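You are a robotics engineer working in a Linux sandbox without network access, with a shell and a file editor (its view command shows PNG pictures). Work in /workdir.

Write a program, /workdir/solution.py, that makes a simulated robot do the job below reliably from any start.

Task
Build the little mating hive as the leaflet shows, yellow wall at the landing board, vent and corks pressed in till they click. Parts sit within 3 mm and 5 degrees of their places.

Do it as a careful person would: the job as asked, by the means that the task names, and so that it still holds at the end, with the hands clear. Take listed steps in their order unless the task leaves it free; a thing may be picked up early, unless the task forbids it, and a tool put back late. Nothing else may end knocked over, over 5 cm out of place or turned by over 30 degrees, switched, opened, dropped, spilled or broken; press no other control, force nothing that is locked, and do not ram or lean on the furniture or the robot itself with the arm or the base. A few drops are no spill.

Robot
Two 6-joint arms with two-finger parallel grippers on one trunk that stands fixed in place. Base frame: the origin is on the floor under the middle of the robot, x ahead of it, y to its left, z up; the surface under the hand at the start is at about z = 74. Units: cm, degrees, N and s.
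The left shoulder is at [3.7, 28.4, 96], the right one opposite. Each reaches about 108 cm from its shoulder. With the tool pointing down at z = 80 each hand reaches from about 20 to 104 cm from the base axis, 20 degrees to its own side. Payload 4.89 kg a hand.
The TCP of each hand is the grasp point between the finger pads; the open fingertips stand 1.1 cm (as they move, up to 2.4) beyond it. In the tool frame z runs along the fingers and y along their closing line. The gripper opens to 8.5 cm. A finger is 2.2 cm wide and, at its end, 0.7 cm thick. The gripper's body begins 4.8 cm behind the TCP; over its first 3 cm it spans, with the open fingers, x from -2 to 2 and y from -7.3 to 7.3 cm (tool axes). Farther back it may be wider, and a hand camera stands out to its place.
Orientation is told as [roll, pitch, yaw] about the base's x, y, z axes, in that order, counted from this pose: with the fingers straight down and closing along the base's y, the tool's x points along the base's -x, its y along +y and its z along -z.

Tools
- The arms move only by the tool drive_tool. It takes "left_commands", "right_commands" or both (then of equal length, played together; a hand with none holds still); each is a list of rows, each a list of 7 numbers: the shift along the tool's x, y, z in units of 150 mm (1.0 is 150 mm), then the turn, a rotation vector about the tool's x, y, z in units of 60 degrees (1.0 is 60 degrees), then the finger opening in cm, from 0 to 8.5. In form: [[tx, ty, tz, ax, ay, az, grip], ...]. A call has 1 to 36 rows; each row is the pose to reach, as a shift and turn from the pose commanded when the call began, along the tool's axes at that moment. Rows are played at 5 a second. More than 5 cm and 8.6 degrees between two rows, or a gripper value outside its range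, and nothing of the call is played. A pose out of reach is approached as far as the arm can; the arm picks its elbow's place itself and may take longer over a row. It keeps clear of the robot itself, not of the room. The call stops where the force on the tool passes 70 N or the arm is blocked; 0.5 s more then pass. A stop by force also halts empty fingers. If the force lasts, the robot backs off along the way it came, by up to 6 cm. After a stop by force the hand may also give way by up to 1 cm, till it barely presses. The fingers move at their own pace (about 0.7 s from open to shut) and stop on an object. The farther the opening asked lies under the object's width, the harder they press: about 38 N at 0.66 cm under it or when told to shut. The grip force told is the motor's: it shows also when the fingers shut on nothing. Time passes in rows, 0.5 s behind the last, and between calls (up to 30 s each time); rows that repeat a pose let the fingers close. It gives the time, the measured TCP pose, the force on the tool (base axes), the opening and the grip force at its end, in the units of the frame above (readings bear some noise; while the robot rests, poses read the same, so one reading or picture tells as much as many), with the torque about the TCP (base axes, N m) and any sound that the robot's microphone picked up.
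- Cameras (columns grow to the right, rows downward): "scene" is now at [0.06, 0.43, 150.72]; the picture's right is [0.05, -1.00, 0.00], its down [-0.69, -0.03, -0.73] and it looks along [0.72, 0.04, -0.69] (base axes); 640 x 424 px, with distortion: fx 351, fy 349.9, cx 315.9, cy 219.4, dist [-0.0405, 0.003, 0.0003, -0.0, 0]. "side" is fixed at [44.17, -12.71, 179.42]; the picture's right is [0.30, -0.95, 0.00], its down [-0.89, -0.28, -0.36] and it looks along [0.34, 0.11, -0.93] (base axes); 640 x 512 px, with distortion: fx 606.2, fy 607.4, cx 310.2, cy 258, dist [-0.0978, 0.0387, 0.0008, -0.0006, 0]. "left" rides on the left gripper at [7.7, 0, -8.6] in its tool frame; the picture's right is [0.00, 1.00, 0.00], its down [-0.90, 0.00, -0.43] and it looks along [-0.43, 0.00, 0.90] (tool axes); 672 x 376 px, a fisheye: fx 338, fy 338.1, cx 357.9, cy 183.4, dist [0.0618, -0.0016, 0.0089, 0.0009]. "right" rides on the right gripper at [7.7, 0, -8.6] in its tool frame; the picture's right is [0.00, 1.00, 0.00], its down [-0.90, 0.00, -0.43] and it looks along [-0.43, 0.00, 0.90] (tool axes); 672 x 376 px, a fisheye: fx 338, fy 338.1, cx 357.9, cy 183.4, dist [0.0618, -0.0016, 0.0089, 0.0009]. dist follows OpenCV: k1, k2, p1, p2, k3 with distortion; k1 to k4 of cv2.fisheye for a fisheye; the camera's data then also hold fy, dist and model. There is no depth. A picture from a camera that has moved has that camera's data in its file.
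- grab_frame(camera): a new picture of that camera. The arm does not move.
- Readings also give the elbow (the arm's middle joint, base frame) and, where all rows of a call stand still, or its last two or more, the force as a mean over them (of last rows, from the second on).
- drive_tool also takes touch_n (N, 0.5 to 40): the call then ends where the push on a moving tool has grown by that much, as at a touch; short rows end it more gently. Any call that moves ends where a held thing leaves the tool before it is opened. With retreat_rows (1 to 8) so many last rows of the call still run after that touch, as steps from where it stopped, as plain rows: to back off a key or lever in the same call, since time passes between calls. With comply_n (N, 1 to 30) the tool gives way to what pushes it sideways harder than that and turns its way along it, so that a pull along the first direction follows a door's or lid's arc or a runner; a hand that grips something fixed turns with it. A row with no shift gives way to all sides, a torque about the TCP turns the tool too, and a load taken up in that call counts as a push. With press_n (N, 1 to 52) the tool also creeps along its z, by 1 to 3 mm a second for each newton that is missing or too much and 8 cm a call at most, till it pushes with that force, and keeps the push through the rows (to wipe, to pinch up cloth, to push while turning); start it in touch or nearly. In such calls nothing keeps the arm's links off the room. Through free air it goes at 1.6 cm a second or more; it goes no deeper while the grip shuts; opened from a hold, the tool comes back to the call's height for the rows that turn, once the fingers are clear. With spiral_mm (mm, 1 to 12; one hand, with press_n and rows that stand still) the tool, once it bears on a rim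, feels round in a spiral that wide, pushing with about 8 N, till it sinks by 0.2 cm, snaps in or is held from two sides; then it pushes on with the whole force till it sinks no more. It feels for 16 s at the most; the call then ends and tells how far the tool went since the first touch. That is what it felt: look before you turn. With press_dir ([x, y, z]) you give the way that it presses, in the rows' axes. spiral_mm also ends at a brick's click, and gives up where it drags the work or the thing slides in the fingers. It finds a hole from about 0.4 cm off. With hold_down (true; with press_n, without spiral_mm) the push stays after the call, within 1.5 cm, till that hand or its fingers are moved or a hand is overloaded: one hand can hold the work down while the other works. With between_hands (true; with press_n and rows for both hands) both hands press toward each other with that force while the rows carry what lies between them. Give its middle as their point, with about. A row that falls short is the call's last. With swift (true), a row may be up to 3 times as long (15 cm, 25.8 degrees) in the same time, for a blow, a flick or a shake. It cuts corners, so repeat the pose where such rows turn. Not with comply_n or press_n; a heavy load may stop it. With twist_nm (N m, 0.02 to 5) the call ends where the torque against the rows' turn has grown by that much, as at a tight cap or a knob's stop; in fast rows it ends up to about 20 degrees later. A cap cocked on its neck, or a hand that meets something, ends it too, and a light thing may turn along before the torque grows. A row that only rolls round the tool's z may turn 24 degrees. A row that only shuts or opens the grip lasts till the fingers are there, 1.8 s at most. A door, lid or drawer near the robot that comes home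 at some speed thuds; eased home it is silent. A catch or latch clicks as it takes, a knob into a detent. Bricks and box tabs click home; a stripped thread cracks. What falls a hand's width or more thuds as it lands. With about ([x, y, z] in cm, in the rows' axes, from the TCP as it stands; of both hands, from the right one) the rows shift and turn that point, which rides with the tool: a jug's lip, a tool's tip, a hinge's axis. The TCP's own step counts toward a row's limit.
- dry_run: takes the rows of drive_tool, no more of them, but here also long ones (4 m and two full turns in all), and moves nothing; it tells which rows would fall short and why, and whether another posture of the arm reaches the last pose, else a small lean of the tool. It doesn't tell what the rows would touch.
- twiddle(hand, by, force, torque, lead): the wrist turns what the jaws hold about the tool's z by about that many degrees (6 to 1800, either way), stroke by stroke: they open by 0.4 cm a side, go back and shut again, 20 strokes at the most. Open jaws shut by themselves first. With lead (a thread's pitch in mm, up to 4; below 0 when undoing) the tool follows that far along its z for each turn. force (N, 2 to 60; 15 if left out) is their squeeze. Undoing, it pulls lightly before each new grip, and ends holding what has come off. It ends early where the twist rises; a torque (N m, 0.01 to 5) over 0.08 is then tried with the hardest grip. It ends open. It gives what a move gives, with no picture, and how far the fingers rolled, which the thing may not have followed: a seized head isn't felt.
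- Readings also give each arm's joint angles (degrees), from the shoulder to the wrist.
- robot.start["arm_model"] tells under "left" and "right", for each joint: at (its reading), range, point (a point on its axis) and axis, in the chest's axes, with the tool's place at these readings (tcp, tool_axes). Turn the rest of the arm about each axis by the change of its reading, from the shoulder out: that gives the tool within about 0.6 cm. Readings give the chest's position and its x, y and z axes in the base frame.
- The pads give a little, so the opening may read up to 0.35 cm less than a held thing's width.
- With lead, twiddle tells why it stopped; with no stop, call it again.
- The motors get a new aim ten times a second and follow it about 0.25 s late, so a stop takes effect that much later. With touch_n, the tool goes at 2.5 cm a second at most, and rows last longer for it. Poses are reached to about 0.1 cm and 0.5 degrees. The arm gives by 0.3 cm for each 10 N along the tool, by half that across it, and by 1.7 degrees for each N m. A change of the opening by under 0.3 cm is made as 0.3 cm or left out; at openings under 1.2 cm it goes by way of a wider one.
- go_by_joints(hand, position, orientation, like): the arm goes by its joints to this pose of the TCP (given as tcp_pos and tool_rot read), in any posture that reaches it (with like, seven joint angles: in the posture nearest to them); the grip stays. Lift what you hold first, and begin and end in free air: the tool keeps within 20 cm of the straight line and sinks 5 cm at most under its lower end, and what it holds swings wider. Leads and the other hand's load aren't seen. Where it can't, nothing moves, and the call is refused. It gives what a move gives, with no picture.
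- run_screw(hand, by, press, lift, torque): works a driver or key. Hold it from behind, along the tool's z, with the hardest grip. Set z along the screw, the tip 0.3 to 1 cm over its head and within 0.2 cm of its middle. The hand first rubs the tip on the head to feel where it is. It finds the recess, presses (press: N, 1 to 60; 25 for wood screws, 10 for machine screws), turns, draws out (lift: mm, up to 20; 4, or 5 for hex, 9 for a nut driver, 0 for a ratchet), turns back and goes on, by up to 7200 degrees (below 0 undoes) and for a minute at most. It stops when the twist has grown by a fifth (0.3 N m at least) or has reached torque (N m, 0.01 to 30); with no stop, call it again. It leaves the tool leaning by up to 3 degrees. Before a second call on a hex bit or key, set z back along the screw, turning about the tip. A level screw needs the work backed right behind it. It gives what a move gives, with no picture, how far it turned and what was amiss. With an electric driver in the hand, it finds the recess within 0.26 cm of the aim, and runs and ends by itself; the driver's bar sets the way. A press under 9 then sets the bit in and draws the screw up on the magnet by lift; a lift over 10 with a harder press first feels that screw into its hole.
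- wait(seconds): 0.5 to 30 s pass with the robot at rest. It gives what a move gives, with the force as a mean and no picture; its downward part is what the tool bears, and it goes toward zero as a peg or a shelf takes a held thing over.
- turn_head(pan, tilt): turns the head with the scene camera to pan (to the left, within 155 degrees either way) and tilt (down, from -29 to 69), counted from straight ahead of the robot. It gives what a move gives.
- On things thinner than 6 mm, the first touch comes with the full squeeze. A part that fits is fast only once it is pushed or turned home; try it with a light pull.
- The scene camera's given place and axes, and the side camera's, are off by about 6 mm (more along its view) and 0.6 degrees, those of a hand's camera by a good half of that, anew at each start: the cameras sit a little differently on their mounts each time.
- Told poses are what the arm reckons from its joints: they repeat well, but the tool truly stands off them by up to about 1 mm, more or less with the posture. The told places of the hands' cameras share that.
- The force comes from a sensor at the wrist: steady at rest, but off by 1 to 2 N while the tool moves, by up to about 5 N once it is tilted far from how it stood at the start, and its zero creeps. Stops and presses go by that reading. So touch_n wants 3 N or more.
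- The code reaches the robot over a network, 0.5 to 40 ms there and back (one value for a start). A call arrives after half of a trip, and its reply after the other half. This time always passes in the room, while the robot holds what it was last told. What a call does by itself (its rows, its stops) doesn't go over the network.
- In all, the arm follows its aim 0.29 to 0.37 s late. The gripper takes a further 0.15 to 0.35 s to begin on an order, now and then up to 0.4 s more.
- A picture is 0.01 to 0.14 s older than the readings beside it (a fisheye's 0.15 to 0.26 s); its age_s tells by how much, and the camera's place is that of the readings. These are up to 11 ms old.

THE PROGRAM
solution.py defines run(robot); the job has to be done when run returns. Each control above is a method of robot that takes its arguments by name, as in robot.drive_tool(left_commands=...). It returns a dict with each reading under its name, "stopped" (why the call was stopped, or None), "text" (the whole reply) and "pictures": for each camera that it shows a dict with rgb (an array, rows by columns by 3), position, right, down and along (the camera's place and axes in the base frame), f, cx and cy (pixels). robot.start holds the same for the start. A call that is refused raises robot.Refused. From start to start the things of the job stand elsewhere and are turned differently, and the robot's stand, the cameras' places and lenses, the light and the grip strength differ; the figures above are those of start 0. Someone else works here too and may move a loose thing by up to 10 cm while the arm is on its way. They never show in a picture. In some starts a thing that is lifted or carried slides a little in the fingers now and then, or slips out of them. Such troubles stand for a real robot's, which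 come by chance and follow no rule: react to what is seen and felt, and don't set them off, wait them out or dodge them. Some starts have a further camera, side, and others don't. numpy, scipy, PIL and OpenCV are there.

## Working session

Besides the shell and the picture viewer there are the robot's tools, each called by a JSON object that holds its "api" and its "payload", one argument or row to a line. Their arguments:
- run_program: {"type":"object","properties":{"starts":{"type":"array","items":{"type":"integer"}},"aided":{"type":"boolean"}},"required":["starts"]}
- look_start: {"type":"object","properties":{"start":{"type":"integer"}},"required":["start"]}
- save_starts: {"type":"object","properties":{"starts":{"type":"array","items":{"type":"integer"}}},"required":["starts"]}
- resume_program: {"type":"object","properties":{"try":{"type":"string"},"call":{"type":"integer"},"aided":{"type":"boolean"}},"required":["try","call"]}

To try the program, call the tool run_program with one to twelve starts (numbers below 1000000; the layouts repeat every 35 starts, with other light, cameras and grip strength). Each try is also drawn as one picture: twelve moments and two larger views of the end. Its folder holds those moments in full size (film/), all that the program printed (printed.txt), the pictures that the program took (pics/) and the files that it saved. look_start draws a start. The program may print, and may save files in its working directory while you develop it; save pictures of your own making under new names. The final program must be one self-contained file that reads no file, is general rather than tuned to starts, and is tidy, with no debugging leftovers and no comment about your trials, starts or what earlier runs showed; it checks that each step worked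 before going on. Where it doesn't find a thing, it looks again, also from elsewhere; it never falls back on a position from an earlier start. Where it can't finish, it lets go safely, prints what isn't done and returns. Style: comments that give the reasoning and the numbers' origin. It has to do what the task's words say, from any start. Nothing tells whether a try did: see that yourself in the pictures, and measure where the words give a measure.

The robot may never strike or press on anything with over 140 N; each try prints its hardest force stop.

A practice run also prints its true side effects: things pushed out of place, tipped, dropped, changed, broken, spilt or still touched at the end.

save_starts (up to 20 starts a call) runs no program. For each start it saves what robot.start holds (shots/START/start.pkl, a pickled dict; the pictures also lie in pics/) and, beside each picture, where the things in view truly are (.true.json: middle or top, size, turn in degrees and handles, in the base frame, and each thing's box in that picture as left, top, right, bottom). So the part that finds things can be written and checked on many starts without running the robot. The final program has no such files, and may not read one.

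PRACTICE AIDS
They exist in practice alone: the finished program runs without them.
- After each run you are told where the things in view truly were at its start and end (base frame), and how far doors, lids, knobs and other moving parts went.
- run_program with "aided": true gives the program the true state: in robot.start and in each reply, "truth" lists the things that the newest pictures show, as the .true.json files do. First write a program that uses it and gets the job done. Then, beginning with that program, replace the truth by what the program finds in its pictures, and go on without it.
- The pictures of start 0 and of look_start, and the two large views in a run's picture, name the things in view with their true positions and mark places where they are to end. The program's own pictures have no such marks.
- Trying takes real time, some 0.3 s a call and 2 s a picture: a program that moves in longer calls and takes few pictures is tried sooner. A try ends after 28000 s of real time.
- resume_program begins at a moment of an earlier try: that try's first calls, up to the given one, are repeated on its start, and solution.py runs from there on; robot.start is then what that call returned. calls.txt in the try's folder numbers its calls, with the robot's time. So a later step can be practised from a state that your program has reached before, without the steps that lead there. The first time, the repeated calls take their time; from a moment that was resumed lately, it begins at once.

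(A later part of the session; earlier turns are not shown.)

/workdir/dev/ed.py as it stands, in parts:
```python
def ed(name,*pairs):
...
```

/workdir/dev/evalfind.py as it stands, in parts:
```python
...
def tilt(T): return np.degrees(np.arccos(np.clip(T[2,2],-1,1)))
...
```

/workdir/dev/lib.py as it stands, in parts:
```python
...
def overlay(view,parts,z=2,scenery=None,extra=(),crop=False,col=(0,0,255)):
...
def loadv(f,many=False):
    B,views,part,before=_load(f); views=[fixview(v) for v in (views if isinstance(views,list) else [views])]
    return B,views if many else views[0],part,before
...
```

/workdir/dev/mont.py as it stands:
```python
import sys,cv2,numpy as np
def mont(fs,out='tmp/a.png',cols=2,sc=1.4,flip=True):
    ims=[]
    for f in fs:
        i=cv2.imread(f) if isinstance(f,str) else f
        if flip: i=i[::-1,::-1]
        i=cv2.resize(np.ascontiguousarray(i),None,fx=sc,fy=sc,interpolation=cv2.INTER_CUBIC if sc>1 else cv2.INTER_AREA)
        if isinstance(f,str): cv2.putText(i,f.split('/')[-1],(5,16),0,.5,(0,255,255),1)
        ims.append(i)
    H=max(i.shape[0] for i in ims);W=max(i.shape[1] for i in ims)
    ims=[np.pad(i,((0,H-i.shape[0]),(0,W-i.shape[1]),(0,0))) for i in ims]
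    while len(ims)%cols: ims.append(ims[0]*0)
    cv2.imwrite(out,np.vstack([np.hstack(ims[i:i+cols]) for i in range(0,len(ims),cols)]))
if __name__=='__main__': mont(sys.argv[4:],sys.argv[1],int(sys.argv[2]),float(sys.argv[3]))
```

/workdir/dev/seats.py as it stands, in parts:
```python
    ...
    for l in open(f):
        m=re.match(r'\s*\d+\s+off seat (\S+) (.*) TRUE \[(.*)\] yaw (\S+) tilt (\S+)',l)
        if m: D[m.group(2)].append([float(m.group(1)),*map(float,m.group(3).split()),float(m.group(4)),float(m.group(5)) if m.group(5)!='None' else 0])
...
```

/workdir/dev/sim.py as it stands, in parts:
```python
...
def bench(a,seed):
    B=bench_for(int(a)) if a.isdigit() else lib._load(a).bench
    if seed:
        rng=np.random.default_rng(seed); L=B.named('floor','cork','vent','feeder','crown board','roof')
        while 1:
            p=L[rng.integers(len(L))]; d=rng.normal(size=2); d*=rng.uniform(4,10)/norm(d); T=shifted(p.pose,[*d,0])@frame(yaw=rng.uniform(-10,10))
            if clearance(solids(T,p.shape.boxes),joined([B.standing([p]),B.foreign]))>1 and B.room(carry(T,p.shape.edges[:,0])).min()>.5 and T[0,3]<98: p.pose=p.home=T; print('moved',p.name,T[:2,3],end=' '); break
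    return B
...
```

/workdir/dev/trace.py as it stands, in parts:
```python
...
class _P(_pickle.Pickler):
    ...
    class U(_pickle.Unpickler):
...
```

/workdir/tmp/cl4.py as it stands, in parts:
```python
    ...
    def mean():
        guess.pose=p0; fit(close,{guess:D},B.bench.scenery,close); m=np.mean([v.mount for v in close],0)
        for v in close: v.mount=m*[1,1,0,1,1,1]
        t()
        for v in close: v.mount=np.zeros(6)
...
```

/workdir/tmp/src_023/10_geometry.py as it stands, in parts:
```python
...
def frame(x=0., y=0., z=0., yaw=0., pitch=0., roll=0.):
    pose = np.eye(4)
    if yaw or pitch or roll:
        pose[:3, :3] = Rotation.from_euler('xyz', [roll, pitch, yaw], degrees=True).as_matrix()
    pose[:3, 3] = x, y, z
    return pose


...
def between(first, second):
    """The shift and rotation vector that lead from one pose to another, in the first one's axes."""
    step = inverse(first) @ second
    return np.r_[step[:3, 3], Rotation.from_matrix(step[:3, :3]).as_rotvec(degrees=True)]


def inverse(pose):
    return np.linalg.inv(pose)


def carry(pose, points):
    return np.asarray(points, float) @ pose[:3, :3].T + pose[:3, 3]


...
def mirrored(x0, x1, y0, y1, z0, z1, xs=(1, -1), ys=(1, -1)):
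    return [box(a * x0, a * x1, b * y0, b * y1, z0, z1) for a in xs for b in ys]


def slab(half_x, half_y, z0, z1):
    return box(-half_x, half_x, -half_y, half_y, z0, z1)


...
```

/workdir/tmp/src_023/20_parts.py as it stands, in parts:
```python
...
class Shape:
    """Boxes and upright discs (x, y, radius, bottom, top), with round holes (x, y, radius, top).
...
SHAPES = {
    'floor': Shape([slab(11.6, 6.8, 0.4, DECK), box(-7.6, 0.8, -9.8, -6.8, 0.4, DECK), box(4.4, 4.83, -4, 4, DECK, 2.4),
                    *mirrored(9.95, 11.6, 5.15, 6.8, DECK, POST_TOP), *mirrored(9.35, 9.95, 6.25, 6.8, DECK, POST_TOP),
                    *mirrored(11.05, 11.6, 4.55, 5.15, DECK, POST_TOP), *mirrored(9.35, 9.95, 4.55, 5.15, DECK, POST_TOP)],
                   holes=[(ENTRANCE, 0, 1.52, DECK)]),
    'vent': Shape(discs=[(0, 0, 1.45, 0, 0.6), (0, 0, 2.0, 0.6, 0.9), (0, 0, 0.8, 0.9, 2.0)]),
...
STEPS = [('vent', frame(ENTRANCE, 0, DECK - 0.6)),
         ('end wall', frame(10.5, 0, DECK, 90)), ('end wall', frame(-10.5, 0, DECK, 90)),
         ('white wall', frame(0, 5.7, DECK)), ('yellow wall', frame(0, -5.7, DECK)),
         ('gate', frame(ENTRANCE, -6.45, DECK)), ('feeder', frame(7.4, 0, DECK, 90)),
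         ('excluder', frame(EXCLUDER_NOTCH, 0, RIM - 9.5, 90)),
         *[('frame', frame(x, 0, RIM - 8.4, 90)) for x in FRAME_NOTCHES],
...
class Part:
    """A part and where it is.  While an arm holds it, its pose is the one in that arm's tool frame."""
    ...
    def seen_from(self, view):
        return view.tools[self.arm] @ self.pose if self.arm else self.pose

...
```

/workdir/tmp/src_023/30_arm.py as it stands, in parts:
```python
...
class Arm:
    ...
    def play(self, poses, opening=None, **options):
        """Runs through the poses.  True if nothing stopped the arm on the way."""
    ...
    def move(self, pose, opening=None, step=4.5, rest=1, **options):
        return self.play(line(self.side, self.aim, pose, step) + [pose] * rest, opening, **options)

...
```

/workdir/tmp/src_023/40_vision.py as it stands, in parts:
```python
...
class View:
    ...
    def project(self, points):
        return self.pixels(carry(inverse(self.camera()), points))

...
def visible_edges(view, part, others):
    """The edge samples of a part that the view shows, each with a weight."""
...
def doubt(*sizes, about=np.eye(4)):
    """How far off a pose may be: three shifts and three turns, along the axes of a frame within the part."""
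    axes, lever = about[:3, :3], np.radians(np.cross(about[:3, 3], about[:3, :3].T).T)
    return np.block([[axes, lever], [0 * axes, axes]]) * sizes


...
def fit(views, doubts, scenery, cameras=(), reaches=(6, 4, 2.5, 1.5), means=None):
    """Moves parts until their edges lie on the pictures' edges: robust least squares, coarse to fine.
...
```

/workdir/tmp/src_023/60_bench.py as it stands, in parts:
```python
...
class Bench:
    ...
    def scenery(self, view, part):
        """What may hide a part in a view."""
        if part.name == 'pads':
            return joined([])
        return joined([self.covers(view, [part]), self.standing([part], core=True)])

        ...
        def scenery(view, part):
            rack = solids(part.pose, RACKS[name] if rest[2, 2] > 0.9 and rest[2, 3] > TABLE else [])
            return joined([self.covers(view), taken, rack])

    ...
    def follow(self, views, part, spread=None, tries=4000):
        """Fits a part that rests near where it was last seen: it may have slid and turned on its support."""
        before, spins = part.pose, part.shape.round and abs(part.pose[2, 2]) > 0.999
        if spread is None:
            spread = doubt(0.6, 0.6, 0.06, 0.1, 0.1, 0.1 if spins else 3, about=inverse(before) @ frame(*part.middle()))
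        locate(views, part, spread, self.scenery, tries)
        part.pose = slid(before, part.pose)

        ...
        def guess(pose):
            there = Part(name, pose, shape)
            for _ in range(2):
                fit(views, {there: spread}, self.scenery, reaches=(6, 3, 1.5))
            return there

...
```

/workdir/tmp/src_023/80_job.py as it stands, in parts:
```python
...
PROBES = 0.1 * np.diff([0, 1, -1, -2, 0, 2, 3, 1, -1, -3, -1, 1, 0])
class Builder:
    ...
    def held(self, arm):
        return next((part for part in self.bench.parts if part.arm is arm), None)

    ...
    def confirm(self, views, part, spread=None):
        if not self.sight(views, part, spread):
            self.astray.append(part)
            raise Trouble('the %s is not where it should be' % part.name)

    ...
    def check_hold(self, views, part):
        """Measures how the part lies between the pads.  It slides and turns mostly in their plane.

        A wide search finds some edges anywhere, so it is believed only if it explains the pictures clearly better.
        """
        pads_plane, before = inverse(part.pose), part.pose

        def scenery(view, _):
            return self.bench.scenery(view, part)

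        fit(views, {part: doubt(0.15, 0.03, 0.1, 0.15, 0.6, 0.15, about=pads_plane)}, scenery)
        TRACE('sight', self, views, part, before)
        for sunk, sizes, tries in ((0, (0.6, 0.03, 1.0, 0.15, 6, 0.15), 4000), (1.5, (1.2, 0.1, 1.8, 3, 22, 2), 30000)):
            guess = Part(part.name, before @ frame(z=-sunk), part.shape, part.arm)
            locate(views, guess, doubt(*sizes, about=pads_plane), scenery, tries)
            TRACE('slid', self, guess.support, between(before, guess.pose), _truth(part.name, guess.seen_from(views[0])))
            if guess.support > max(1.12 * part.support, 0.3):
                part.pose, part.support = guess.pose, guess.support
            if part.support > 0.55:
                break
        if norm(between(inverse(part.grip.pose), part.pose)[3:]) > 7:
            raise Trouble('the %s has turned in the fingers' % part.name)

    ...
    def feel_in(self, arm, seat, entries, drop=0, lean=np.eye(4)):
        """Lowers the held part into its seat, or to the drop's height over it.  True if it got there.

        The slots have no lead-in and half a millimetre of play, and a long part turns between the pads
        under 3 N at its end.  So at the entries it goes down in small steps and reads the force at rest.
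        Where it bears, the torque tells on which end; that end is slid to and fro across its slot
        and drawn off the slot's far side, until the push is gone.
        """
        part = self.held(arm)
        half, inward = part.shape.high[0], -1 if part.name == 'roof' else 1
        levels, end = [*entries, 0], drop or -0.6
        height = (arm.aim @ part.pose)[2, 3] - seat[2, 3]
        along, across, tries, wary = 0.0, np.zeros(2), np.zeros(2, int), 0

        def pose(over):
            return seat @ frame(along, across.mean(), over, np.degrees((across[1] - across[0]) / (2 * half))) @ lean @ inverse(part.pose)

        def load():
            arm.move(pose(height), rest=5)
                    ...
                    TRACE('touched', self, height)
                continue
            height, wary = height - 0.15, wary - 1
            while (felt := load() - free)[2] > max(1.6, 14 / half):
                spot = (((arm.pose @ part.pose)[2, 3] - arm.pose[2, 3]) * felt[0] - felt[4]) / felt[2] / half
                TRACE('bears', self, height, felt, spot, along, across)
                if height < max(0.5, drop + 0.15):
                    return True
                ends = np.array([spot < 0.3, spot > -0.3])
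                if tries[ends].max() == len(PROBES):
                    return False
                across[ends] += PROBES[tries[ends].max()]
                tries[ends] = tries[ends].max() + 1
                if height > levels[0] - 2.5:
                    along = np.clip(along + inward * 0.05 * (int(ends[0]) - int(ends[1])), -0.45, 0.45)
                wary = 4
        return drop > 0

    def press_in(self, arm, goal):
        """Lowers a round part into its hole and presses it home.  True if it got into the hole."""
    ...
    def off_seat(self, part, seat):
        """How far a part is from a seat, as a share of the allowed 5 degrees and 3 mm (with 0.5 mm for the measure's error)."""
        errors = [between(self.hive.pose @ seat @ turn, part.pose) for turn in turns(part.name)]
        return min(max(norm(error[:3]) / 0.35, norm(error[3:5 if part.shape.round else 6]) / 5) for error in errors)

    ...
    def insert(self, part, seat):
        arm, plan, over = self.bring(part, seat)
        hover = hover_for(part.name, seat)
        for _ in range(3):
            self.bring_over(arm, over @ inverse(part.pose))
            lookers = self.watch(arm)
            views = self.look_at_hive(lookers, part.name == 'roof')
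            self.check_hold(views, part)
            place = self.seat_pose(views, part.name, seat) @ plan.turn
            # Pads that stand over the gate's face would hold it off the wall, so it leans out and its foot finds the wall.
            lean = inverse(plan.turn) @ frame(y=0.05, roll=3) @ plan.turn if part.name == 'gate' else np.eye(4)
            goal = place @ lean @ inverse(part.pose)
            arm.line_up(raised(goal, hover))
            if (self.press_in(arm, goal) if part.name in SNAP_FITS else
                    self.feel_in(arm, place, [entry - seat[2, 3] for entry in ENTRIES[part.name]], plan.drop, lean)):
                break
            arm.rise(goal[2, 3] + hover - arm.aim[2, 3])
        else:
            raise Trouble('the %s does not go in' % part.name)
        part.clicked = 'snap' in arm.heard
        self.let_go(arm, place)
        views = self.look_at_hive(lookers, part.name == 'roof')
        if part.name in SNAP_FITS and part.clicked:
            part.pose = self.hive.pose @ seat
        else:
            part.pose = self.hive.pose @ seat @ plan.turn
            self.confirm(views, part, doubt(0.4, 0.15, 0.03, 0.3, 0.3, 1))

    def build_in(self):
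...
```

View /workdir/tmp/a.png

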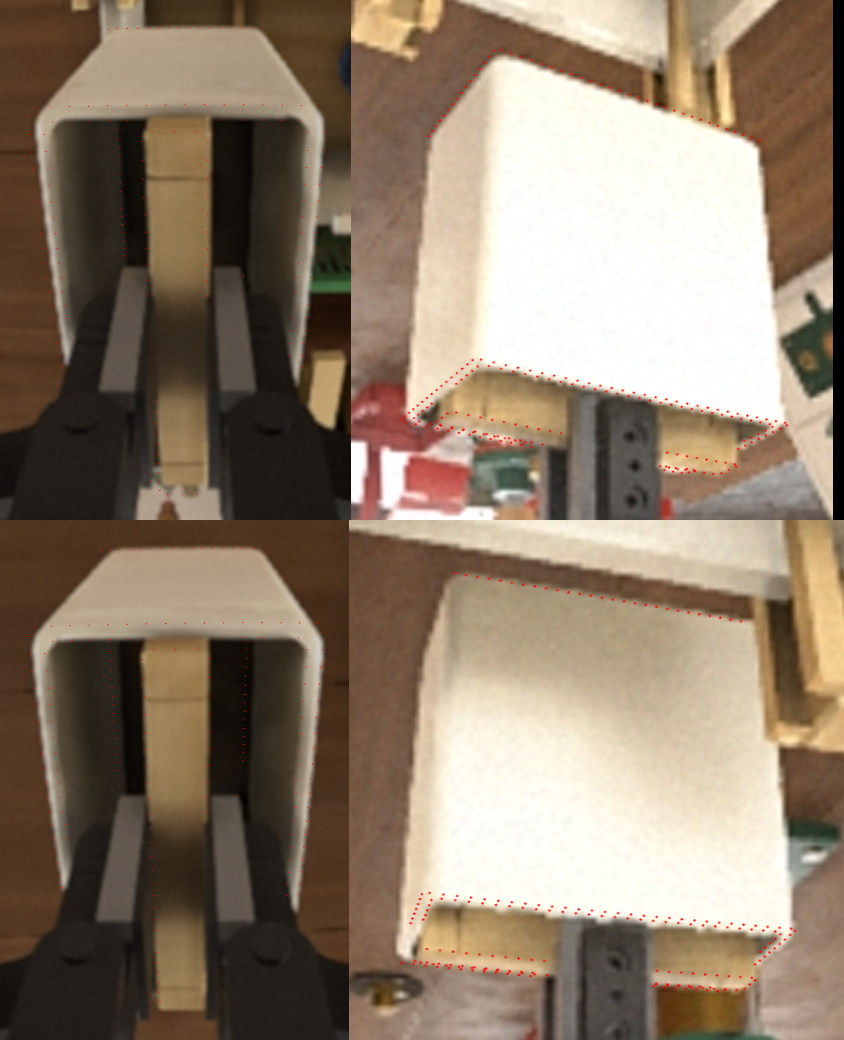

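```bash
cd /workdir && cat > tmp/v1.py <<'EOF'
from lib import *
ims=[]
for f in ('runs/023_start130/v478_cork.pkl','runs/023_start137/v503_cork.pkl','runs/023_start134/v043_vent.pkl'):
    B,views,part,before=loadv(f,True)
    row=[]
    for v in views:
        z=10; im=cv2.resize(v.picture['rgb'][:,:,::-1],None,fx=z,fy=z,interpolation=cv2.INTER_CUBIC)
        im=np.uint8(255*(im/255.)**.7)
        e,w=visible_edges(v,part,B.bench.scenery(v,part)); U=v.project(carry(part.seen_from(v),e[:,0]))
        for u in U: cv2.circle(im,tuple(np.round((u+.5)*z-.5).astype(int)),max(2,int(np.ptp(U[:,0])/25)),(0,0,255),-1)
        c=v.project(carry(part.seen_from(v),part.shape.middle)); r=np.ptp(U,axis=0).max()*.8
        a=((c-r)*z).astype(int).clip(0); b=((c+r)*z).astype(int); im=im[a[1]:b[1],a[0]:b[0]]
        row.append(cv2.resize(im,(420,420),interpolation=cv2.INTER_AREA))
    ims.append(np.vstack(row))
cv2.imwrite('tmp/a.png',np.hstack(ims))
EOF
./py tmp/v1.py
```

```text
(no output)
```

View /workdir/tmp/a.png

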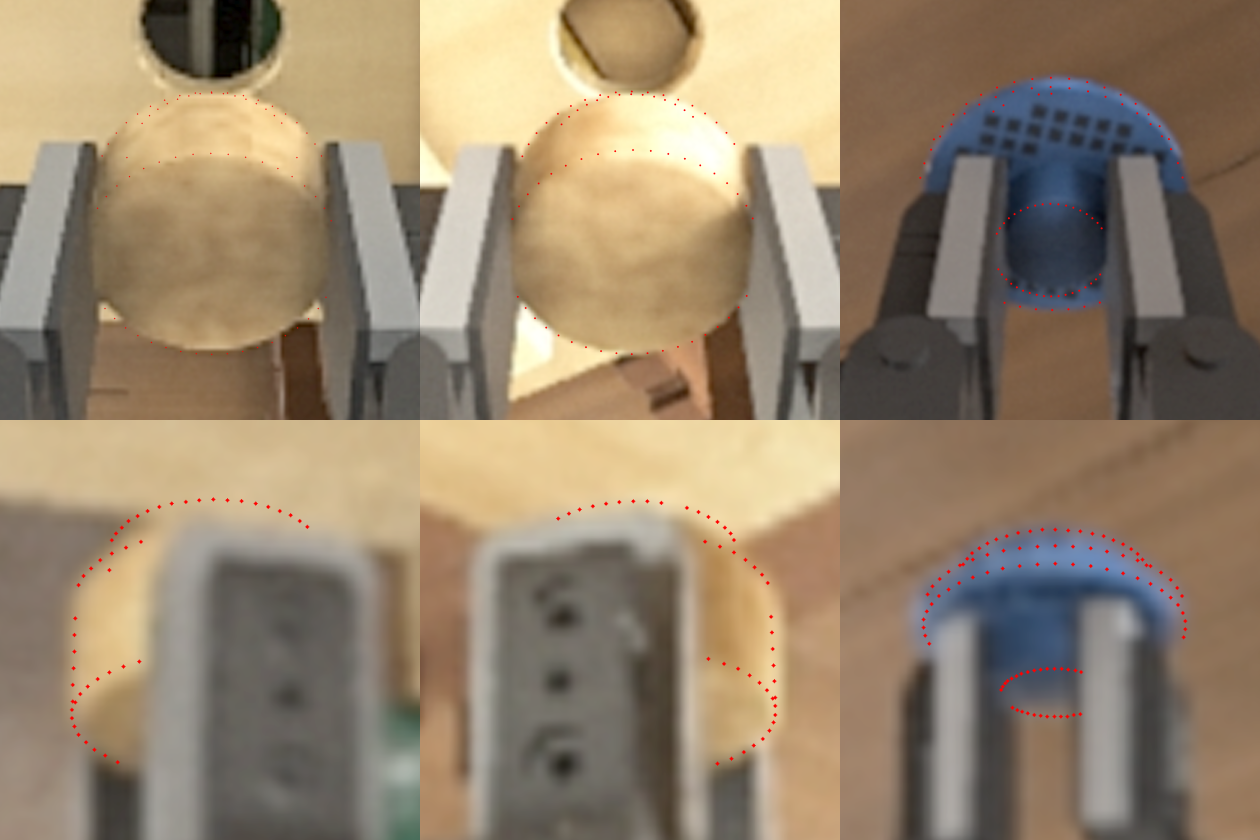

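```bash
cd /workdir && cat dev/ed.py && cat > tmp/e1.py <<'EOF'
from ed import ed
ed('20',
'''    """Boxes and upright discs (x, y, radius, bottom, top), with round holes (x, y, radius, top).

''','''    """Boxes and upright discs (x, y, radius, bottom, top), with round holes (x, y, radius, top).

    Where the upright corners are rounded, each is given as the disc of which it is the outer quarter.
''',
'holes=(), rounded=False, spacing','holes=(), rounded=(), spacing',
'''        # A disc's side counts as 24 flat faces; the edge between two of them shows only as an outline.
        for (x, y, r, z0, z1), angle in itertools.product(discs, range(0, 360, 15)):
            spoke, one, other = (frame(yaw=angle + turn)[:3, 0] for turn in (0, -7.5, 7.5))
            samples += [[[x, y, z] + r * spoke, [0, 0, 1], one, other] for z in np.arange(z0 + 0.2, z1 - 0.15, 0.2)]
''','''        # A disc's side counts as 24 flat faces; the edge between two of them shows only as an outline.
        for (x, y, r, z0, z1), angle in itertools.product([*discs, *rounded], np.arange(7.5, 360, 15)):
            spoke, one, other = (frame(yaw=angle + turn)[:3, 0] for turn in (0, -7.5, 7.5))
            if min(spoke[:2] * [x, y]) >= 0:
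                samples += [[[x, y, z] + r * spoke, [0, 0, 1], one, other] for z in np.arange(z0 + 0.2, z1 - 0.15, 0.2)]
''',
'''    'feeder': Shape([*mirrored(-4.4, 4.4, 2.15, 2.4, 0, 8.8, xs=(1,)), *mirrored(4.15, 4.4, -2.15, 2.15, 0, 8.8, ys=(1,)),
                     slab(4.15, 0.5, 0.3, 9.4)], rounded=True),
''','''    'feeder': Shape([*mirrored(-3.9, 3.9, 2.15, 2.4, 0, 8.8, xs=(1,)), *mirrored(4.15, 4.4, -1.9, 1.9, 0, 8.8, ys=(1,)),
                     slab(4.15, 0.5, 0.3, 9.4)], rounded=[(x, y, 0.5, 0, 8.8) for x in (-3.9, 3.9) for y in (-1.9, 1.9)]),
''')
EOF
./py tmp/e1.py && cat > tmp/v1.py <<'EOF'
from lib import *
ims=[]
for f in ('runs/023_start128/v251_feeder.pkl','runs/023_start128/v528_feeder.pkl'):
    B,views,part,before=loadv(f,True)
    print(part.shape is SHAPES['feeder'], len(part.shape.edges))
    sc=lambda v,_:B.bench.scenery(v,part)
    fit(views,{part:doubt(.3,.3,.3,2,2,2,about=inverse(part.pose))},sc); print(part.support,between(before,part.pose))
    row=[]
    for v in views:
        im=overlay(v,[part],z=3,scenery=B.bench.scenery,crop=True); row.append(cv2.resize(im,None,fx=620/im.shape[0],fy=620/im.shape[0]))
    ims.append(np.hstack(row))
w=max(i.shape[1] for i in ims); cv2.imwrite('tmp/a.png',np.vstack([np.pad(i,((0,0),(0,w-i.shape[1]),(0,0))) for i in ims]))
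EOF
./py tmp/v1.py
```

```text
def ed(name,*pairs):
    import glob
    p=glob.glob('/workdir/src/%s*.py'%name)[0] if name[0].isdigit() else '/workdir/'+name; s=open(p).read()
    for a,b in zip(pairs[::2],pairs[1::2]):
        if isinstance(a,tuple):
            i=s.index(a[0]); j=s.index(a[1],i) if a[1] else len(s); s=s[:i]+b+s[j:]
        else:
            assert s.count(a)==1,(s.count(a),a); s=s.replace(a,b)
    open(p,'w').write(s)
True 1458
0.5547136314886745 [ 0.02  0.08  0.26 -0.18 -0.17  0.11]
True 1458
0.6637158992432951 [ 0.04  0.34 -0.21  1.86  0.03 -0.14]
```

View /workdir/tmp/a.png

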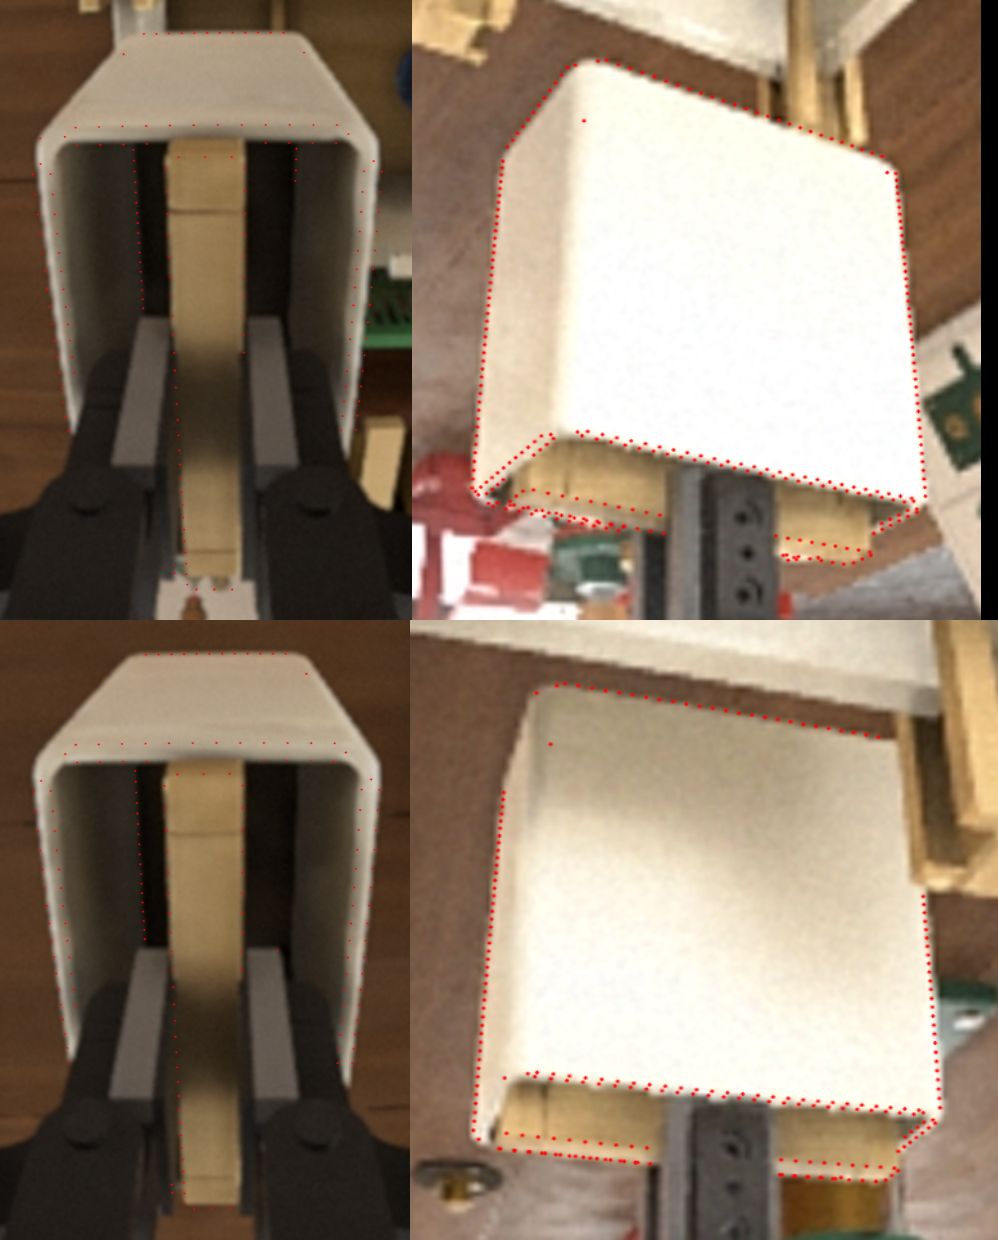

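```bash
cd /workdir && cat > tmp/fd.py <<'EOF'
from lib import *
import re
D=[]
for r in sorted(glob.glob('runs/023_start*')):
    for l in open(r+'/log.txt'):
        m=re.match(r'\s*(\d+)\s+sight#\d+ feeder held .*TRUE-est \[(.*?)\] yaw \S+ tilt (\S+)',l)
        if m and m.group(3)=='0':
            B,views,part,before=loadv('%s/v%03d_feeder.pkl'%(r,int(m.group(1))),True)
            D.append((B,views,part,part.pose@frame(0,0,float(m.group(2).split()[2])))); break
print(len(D))
def mk(L=4.4,W=2.4,H=8.8,r=.5,t=.25,b=0,l=4.15,w=.5,top=9.4):
    return Shape([*mirrored(-L+r,L-r,W-t,W,b,H,xs=(1,)),*mirrored(L-t,L,-W+r,W-r,b,H,ys=(1,)),slab(l,w,.3,top)],rounded=[(x,y,r,b,H) for x in(r-L,L-r) for y in(r-W,W-r)])
def score(**k):
    sh=mk(**k); o=[]
    for B,views,part,T in D:
        p=Part('feeder',T,sh,part.arm)
        fit(views,{p:doubt(.15,.03,.005,.15,.6,.15,about=inverse(T))},lambda v,_:B.bench.scenery(v,part),reaches=(3,2,1.5)); o.append(p.support)
    return np.mean(o)
P=dict(L=4.4,W=2.4,H=8.8,r=.5,t=.25,b=0,l=4.15,w=.5,top=9.4)
for it in range(2):
  for k in P:
    vs=P[k]+np.array([-.2,-.1,-.05,0,.05,.1,.2,.3]); vs=vs[vs>-.01]; s=np.array([score(**{**P,k:v}) for v in vs]); print(k,vs,(100*s).round(1)); P[k]=round(float(vs[s.argmax()]),2)
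print(P)
EOF
time ./py tmp/fd.py
```

```text
11
L [4.2  4.3  4.35 4.4  4.45 4.5  4.6  4.7 ] [45.9 52.5 56.  59.6 57.5 52.5 47.5 44. ]
W [2.2  2.3  2.35 2.4  2.45 2.5  2.6  2.7 ] [42.9 49.5 52.7 59.6 50.9 46.8 37.5 31.8]
H [8.6  8.7  8.75 8.8  8.85 8.9  9.   9.1 ] [49.4 56.4 58.8 59.6 58.7 56.8 51.  47.4]
r [0.3  0.4  0.45 0.5  0.55 0.6  0.7  0.8 ] [55.  58.7 59.3 59.6 58.1 55.7 50.9 47.2]
t [0.05 0.15 0.2  0.25 0.3  0.35 0.45 0.55] [52.3 55.3 57.3 59.6 58.1 56.5 56.5 55.9]
b [0.   0.05 0.1  0.2  0.3 ] [59.6 60.3 60.8 61.6 61.1]
l [3.95 4.05 4.1  4.15 4.2  4.25 4.35 4.45] [61.  61.2 61.4 61.6 61.3 61.2 61.  60.9]
w [0.3  0.4  0.45 0.5  0.55 0.6  0.7  0.8 ] [52.1 54.9 57.5 61.6 58.  57.5 57.1 56.7]
top [9.2  9.3  9.35 9.4  9.45 9.5  9.6  9.7 ] [59.1 60.7 61.2 61.6 62.  61.9 60.4 59.4]
L [4.2  4.3  4.35 4.4  4.45 4.5  4.6  4.7 ] [48.9 54.  58.  62.  59.8 54.7 50.4 46.8]
W [2.2  2.3  2.35 2.4  2.45 2.5  2.6  2.7 ] [41.8 50.5 54.6 62.  54.7 50.5 40.8 33.6]
H [8.6  8.7  8.75 8.8  8.85 8.9  9.   9.1 ] [52.4 58.9 61.3 62.  61.5 59.6 53.5 49.6]
r [0.3  0.4  0.45 0.5  0.55 0.6  0.7  0.8 ] [57.7 61.2 62.1 62.  60.3 57.8 52.8 48.5]
t [0.05 0.15 0.2  0.25 0.3  0.35 0.45 0.55] [55.  57.7 59.3 62.1 60.9 59.2 59.1 58.7]
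b [0.   0.1  0.15 0.2  0.25 0.3  0.4  0.5 ] [59.7 61.  61.7 62.1 61.9 61.4 59.1 55.9]
l [3.95 4.05 4.1  4.15 4.2  4.25 4.35 4.45] [61.7 61.8 62.  62.1 61.8 61.6 61.6 61.5]
w [0.3  0.4  0.45 0.5  0.55 0.6  0.7  0.8 ] [52.6 55.4 58.3 62.1 58.5 58.7 57.6 57. ]
top [9.25 9.35 9.4  9.45 9.5  9.55 9.65 9.75] [59.9 61.2 61.7 62.1 61.9 61.1 60.1 59.2]
{'L': 4.4, 'W': 2.4, 'H': 8.8, 'r': 0.45, 't': 0.25, 'b': 0.2, 'l': 4.15, 'w': 0.5, 'top': 9.45}
real	0m16.159s
user	0m16.018s
sys	0m0.057s
```

```bash
cd /workdir && cat > tmp/e2.py <<'EOF'
from ed import ed
ed('80',
'''        A wide search finds some edges anywhere, so it is believed only if it explains the pictures clearly better.
        """
        pads_plane''','''        A wide search finds some edges anywhere, so it is believed only if it explains the pictures clearly better;
        the more so for the small round parts, whose edges hardly move with a tilt.
        """
        pads_plane''',
'if guess.support > max(1.12 * part.support, 0.3):','if guess.support > max((1.4 if part.shape.round else 1.12) * part.support, 0.3):',
'''                ends = np.array([spot < 0.3, spot > -0.3])
                if tries[ends].max() == len(PROBES):
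                    return False
                across[ends] += PROBES[tries[ends].max()]
                tries[ends] = tries[ends].max() + 1
                if height > levels[0] - 2.5:
                    along = np.clip(along + inward * 0.05 * (int(ends[0]) - int(ends[1])), -0.45, 0.45)
                wary = 4
''','''                ends = np.array([spot < 0.3, spot > -0.3])
                if height > levels[0] - 2.5:
                    along = np.clip(along + inward * 0.05 * (int(ends[0]) - int(ends[1])), -0.45, 0.45)
                ends |= hops
                if tries[ends].max() == len(PROBES):
                    return False
                across[ends] += PROBES[tries[ends].max()] * (2 if hops else 1)
                tries[ends], wary = tries[ends].max() + 1, 4
                if hops:
                    arm.move(pose(height + 0.5))
''',
'''        and drawn off the slot's far side, until the push is gone.
        """
        part = self.held(arm)
        half, inward = part.shape.high[0], -1 if part.name == 'roof' else 1
''','''        and drawn off the slot's far side, until the push is gone.  The feeder would rather tip in the pads
        than slide, so it hops as a whole, in steps that suit its wider play.
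        """
        part = self.held(arm)
        half, inward, hops = part.shape.high[0], -1 if part.name == 'roof' else 1, part.name == 'feeder'
''',
'''            self.confirm(views, part, doubt(0.4, 0.15, 0.03, 0.3, 0.3, 1))
''','''            # The posts hide a wall's ends, but they also hold them in place.
            self.confirm(views, part, doubt(0.02 if part.name.endswith('wall') else 0.4, 0.15, 0.03, 0.3, 0.3, 1))
''')
EOF
./py tmp/e2.py && cat > tmp/ew.py <<'EOF'
from lib import *
import re
# post-insertion checks: old against new doubt
for r in sorted(glob.glob('runs/023_start*')):
    L=open(r+'/log.txt').read().split('\n'); o=[]
    for a,b in zip(L,L[1:]):
        m=re.match(r'\s*(\d+)\s+sight#\d+ (.* wall|feeder)  sup (\S+)',a)
        if m and 'off seat' in b:
            B,views,part,before=loadv('%s/v%03d_%s.pkl'%(r,int(m.group(1)),m.group(2).replace(' ','_')),True)
            part.pose=before
            B.bench.follow(views,part,doubt(0.02 if part.name.endswith('wall') else .4,0.15,0.03,0.3,0.3,1))
            o.append('%s %s->%.2f (%s->%.2f)'%(part.name[:3],b.split()[3],B.off_seat(part,STEPS[B.built][1]),m.group(3),part.support))
    print(r[-3:],' | '.join(o))
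EOF
./py tmp/ew.py; cat src/30_arm.py
```

```text
128 end 0.42->0.10 (0.68->0.60) | end 0.06->0.05 (0.74->0.74) | whi 0.04->0.02 (0.70->0.70) | yel 0.11->0.05 (0.52->0.52) | fee 0.18->0.26 (0.62->0.67)
129 end 0.30->0.01 (0.65->0.67) | end 0.53->0.09 (0.68->0.66) | whi 0.11->0.07 (0.71->0.71) | yel 0.13->0.04 (0.69->0.69) | fee 0.11->0.12 (0.72->0.71)
130 end 0.29->0.05 (0.68->0.64) | end 0.77->0.03 (0.67->0.56) | whi 0.20->0.04 (0.75->0.74) | yel 0.05->0.03 (0.70->0.69) | fee 0.17->0.18 (0.59->0.61)
131 end 0.37->0.07 (0.68->0.62) | end 0.22->0.03 (0.67->0.65) | whi 0.30->0.17 (0.73->0.72) | yel 0.20->0.07 (0.63->0.62) | fee 0.16->0.22 (0.66->0.66)
132 end 1.24->0.07 (0.54->0.43) | end 1.15->0.25 (0.49->0.42) | end 2.29->0.29 (0.54->0.44) | end 0.29->0.08 (0.61->0.59) | whi 0.23->0.16 (0.74->0.73) | yel 0.08->0.05 (0.63->0.63) | fee 0.20->0.20 (0.71->0.74)
133 end 0.30->0.07 (0.72->0.67) | end 0.73->0.06 (0.65->0.58) | whi 0.17->0.15 (0.69->0.69) | yel 0.05->0.05 (0.58->0.58) | fee 0.20->0.16 (0.63->0.64)
134 end 0.26->0.15 (0.73->0.72) | end 0.44->0.08 (0.72->0.64) | whi 0.03->0.02 (0.74->0.74) | yel 0.24->0.21 (0.66->0.65) | fee 0.18->0.07 (0.60->0.66)
135 end 0.25->0.05 (0.72->0.68) | end 0.71->0.05 (0.66->0.57) | whi 0.36->0.13 (0.70->0.70) | yel 0.21->0.07 (0.58->0.58) | fee 0.26->0.20 (0.64->0.68)
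136 end 0.63->0.05 (0.70->0.74) | end 0.34->0.04 (0.74->0.69) | whi 0.08->0.03 (0.62->0.62) | yel 0.23->0.22 (0.55->0.55) | fee 0.17->0.16 (0.62->0.64)
137 end 0.19->0.06 (0.70->0.67) | end 0.65->0.10 (0.69->0.60) | whi 0.29->0.04 (0.73->0.73) | yel 0.14->0.03 (0.63->0.63) | fee 0.45->0.46 (0.67->0.68)
138 end 0.18->0.04 (0.72->0.71) | end 0.55->0.09 (0.71->0.68) | whi 0.21->0.17 (0.68->0.68) | yel 0.11->0.06 (0.57->0.57) | fee 0.46->0.40 (0.63->0.64)
139 end 0.71->0.19 (0.63->0.62) | end 0.59->0.03 (0.66->0.63) | whi 0.20->0.05 (0.69->0.69) | yel 0.29->0.19 (0.63->0.63) | fee 0.43->0.42 (0.62->0.67)


# ---------------------------------------------------------------- arm and hand

DOWN = np.diag([-1., 1., -1., 1.])          # the tool's axes with roll, pitch and yaw at zero
EYE = np.array([7.7, 0., -8.6])             # the hand camera in the tool frame
SHOULDER = np.array([6., 42., 96.])         # where the left arm's first two axes cross (arm_model)
WRIST_TO_TCP, WRIST_LINK, WRIST_OFFSET = 24.2, 10.0, 12.7      # from arm_model
UPPER_ARM, FOREARM, STRETCH = 42.5, 39.2, 81.4                 # the elbow keeps a bend
BEND, TWIST = 266.0, 168.0                  # the first wrist joint ends at 273, the last one at 175


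def tool(x, y, z, yaw=0., tilt=0.):
    """A tool pose.  A positive tilt points the fingers away from the camera's side."""
    return frame(x, y, z, yaw, -tilt) @ DOWN


def fingertip(gap):
    """How far the tips stand beyond the TCP: they swing on 5.9 cm links, from 2.4 shut to 1.1 open."""
    return np.sqrt(5.9 ** 2 - (gap / 2 - 0.5) ** 2) - 3.47


def finger_boxes(gap):
    """Pads, finger backs and links in the tool frame, measured in pictures of the other hand."""
    inner, tip = gap / 2, fingertip(gap)
    both = dict(xs=(1,), ys=(1, -1))
    return (mirrored(-1.1, 1.1, inner, inner + 0.65, tip - 3.75, tip, **both)
            + mirrored(-0.8, 0.8, inner + 0.65, inner + 1.25, tip - 3.75, tip - 0.65, **both)
            + mirrored(-1.35, 1.35, inner + 0.1, inner + 3.0, tip - 5.5, tip - 3.5, **both))


def hand_boxes(gap):
    """The whole hand: fingers, linkage, palm, body, the plug on one side and the camera on the other."""
    return finger_boxes(gap) + [
        *mirrored(-1.9, 1.9, gap / 2, 6.0 + 0.15 * gap, -8.0, fingertip(gap) - 5.2, xs=(1,)),
        slab(2.0, 6.0 + 0.15 * gap, -10.0, -4.8), slab(3.8, 4.2, -24.0, -9.5),
        box(-5.6, -3.0, -2.0, 2.0, -12.0, -7.9), box(6.2, 9.9, -4.5, 4.5, -12.5, -8.0)]


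def posture(side, poses):
    """Inverse kinematics as far as planning needs it, for one pose or many.

    Gives the distance that upper arm and forearm span, the angles of the last and the first wrist joint,
    the middle of the wrist and the horizontal axis that the shoulder, elbow and first wrist joint share.
    """
    sign = 1 if side == 'left' else -1
    along = poses[..., :3, 2]
    wrist = poses[..., :3, 3] - WRIST_TO_TCP * along
    out = wrist - SHOULDER * [1, sign, 1]
    azimuth = np.arctan2(out[..., 1], out[..., 0]) + sign * np.arcsin(
        WRIST_OFFSET / np.maximum(norm(out[..., :2]), WRIST_OFFSET))
    axis = np.stack([-np.sin(azimuth), np.cos(azimuth), 0 * azimuth], -1)
    link = unit(np.cross(along, axis))
    span, forward, back = out - WRIST_LINK * link + sign * WRIST_OFFSET * axis, np.cross(axis, [0, 0, 1]), -poses[..., :3, 0]
    stretch = norm(span)
    twist = np.degrees(np.arctan2(dot(back, np.cross(link, along)), dot(back, link)))
    bend = np.degrees(np.arctan2(dot(span, forward), span[..., 2]) + np.arctan2(link[..., 2], dot(link, forward))
                      + np.arccos(np.clip((stretch ** 2 + FOREARM ** 2 - UPPER_ARM ** 2) / (2 * stretch * FOREARM), -1, 1)))
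    return stretch, twist, bend, wrist - WRIST_LINK * link, sign * axis


def spare_reach(side, poses, passing=False):
    """By how many cm the arm could reach farther; below 0 where a pose is out of its range.

    The wrist joints come nearer to their ends only in passing, so that there is a way out of every pose.
    """
    stretch, twist, bend, _, axis = posture(side, poses)
    # The wrist loses a degree of freedom where the tool points along the elbow's axis.
    wrist = np.min([TWIST - abs(twist), BEND - bend, 50 * (0.92 - abs(dot(axis, poses[..., :3, 2])))], 0)
    return np.minimum(STRETCH - stretch, wrist + [0, 5][passing])


def arm_solids(side, pose, gap):
    """The hand and the wrist's housings (12 cm thick), which come low when the tool tilts outward."""
    *_, wrist, axis = posture(side, pose)
    housing = frame(*wrist, yaw=np.degrees(np.arctan2(axis[1], axis[0])))
    return joined([solids(pose, hand_boxes(gap)), solids(housing, [box(-6, 18, -6, 6, -6, 6)])])


def blend(first, second, turn, count):
    """Poses along a straight line, turning about the vertical by the given angle on the way."""
    start, end = Rotation.from_matrix(first[:3, :3]), Rotation.from_matrix(second[:3, :3])
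    rest = (start.inv() * Rotation.from_euler('z', -turn, degrees=True) * end).as_rotvec()
    share = np.linspace(0, 1, count + 1)[1:, None]
    poses = np.tile(np.eye(4), (count, 1, 1))
    poses[:, :3, :3] = (Rotation.from_euler('z', share * turn, degrees=True) * start
                        * Rotation.from_rotvec(share * rest)).as_matrix()
    poses[:, :3, 3] = first[:3, 3] + share * (second[:3, 3] - first[:3, 3])
    return poses


def line(side, first, second, step=4.5):
    """Rows from one pose to another, turning the way round that the last joint allows."""
    def bearing(pose):
        _, twist, *_, axis = posture(side, pose)
        forward = np.degrees(np.arctan2(axis[1], axis[0])) - (90 if side == 'left' else -90)
        return wrap(forward) + twist

    turn = turn_between(first, second)
    turn += 360 * round((bearing(second) - bearing(first) - turn) / 360)
    lean = norm(between(frame(yaw=turn) @ first, second)[3:])
    count = max(norm(second[:3, 3] - first[:3, 3]) / step, np.hypot(turn, 1.5 * lean) / 7.5)
    return list(blend(first, second, turn, int(count) + 1))


class Trouble(Exception):
    """A step did not go as it should."""


FAULTS = Trouble, LookupError, ValueError, cv2.error        # a picture that shows nothing to fit is a trouble, too


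class Arm:
    """One arm: keeps the pose it was told to take, as the rows of a call count from there."""

    def __init__(self, robot, side):
        self.robot, self.side = robot, side
        self.holding = 0.0                  # the width of what the fingers hold
        self.heard = set()
        self.note(robot.start)
        self.aim = self.pose
        self.opening = min(8.5, self.gap)
        self.mount = np.zeros(6)            # how the camera sits off its told place
        self.cast = None                    # the table's hue in this camera

    def note(self, reply):
        roll, pitch, yaw = reply[self.side + '_tool_rot']
        self.pose = frame(*reply[self.side + '_tcp_pos'], yaw, pitch, roll) @ DOWN
        self.force = np.array(reply.get(self.side + '_mean force', reply[self.side + '_contact_force']), float)
        self.torque = np.array(reply[self.side + '_wrist_torque'], float)
        self.gap = reply[self.side + '_finger_gap']
        self.stopped = reply['stopped']
        self.heard.update(re.findall(r'\w+', ' '.join(re.findall(r'heard: (.*)', reply['text']))))

    def play(self, poses, opening=None, **options):
        """Runs through the poses.  True if nothing stopped the arm on the way."""
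        if opening is not None:
            self.opening = float(np.clip(opening, 0, 8.5))
        while poses:
            rows = []
            for pose in poses[:36]:
                rows.append(between(self.aim, pose))
                if norm(rows[-1][3:]) > 130:                    # a rotation vector wraps at 180
                    break
            commands = [[*map(float, row[:3] / 15), *map(float, row[3:] / 60), self.opening] for row in rows]
            try:
                self.note(self.robot.drive_tool(**{self.side + '_commands': commands}, **options))
            except self.robot.Refused as refusal:
                raise Trouble('a move of the %s arm was refused: %s' % (self.side, refusal)) from refusal
            ended = self.stopped or 'press_n' in options
            self.aim, poses = (self.pose, []) if ended else (poses[len(rows) - 1], poses[len(rows):])
            if self.holding and (self.gap < self.holding - 0.35 or 'left the tool' in (self.stopped or '')):
                self.holding = 0.0
                raise Trouble('the part slipped out of the %s hand' % self.side)
        return not self.stopped

    def move(self, pose, opening=None, step=4.5, rest=1, **options):
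        return self.play(line(self.side, self.aim, pose, step) + [pose] * rest, opening, **options)

    def recount(self):
        """In free air the arm stands within 0.1 cm and 0.5 degrees of its aim.  If not, a stop or a press has shifted the aim."""
        error = between(self.aim, self.pose)
        lost = norm(error[:3]) > 0.13 or norm(error[3:]) > 0.6
        if lost:
            self.aim = self.pose
        return lost

    def sweep(self, poses, opening=None):
        """A move through free air, which nothing should stop.  It ends at rest, so that a picture can follow."""
        goal = poses[-1]
        for _ in range(3):
            if not self.play(poses + [goal] * 4, opening):
                break
            self.recount()
            if norm(between(goal, self.aim)[:3]) < 0.7:
                return
            poses = line(self.side, self.aim, goal, 2.0)
        raise Trouble('the %s arm did not arrive: %s' % (self.side, self.stopped))

    def rise(self, height):
        self.sweep(line(self.side, self.aim, raised(self.aim, height), 2.0))

    def line_up(self, pose):
        """A short, exact move in free air."""
        for _ in range(2):
            if not self.move(pose, step=2.0, rest=2) or not self.recount():
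                break

    def grasp(self, width):
        """Shuts the fingers.  True if they stop at that width; the pads give by up to 0.35 cm."""
        self.play([self.aim], 0)
        self.holding = self.gap if -0.4 < self.gap - width < 0.25 else 0.0
        return self.holding > 0

    def release(self, opening):
        self.holding = 0.0
        self.play([self.aim], opening)
```

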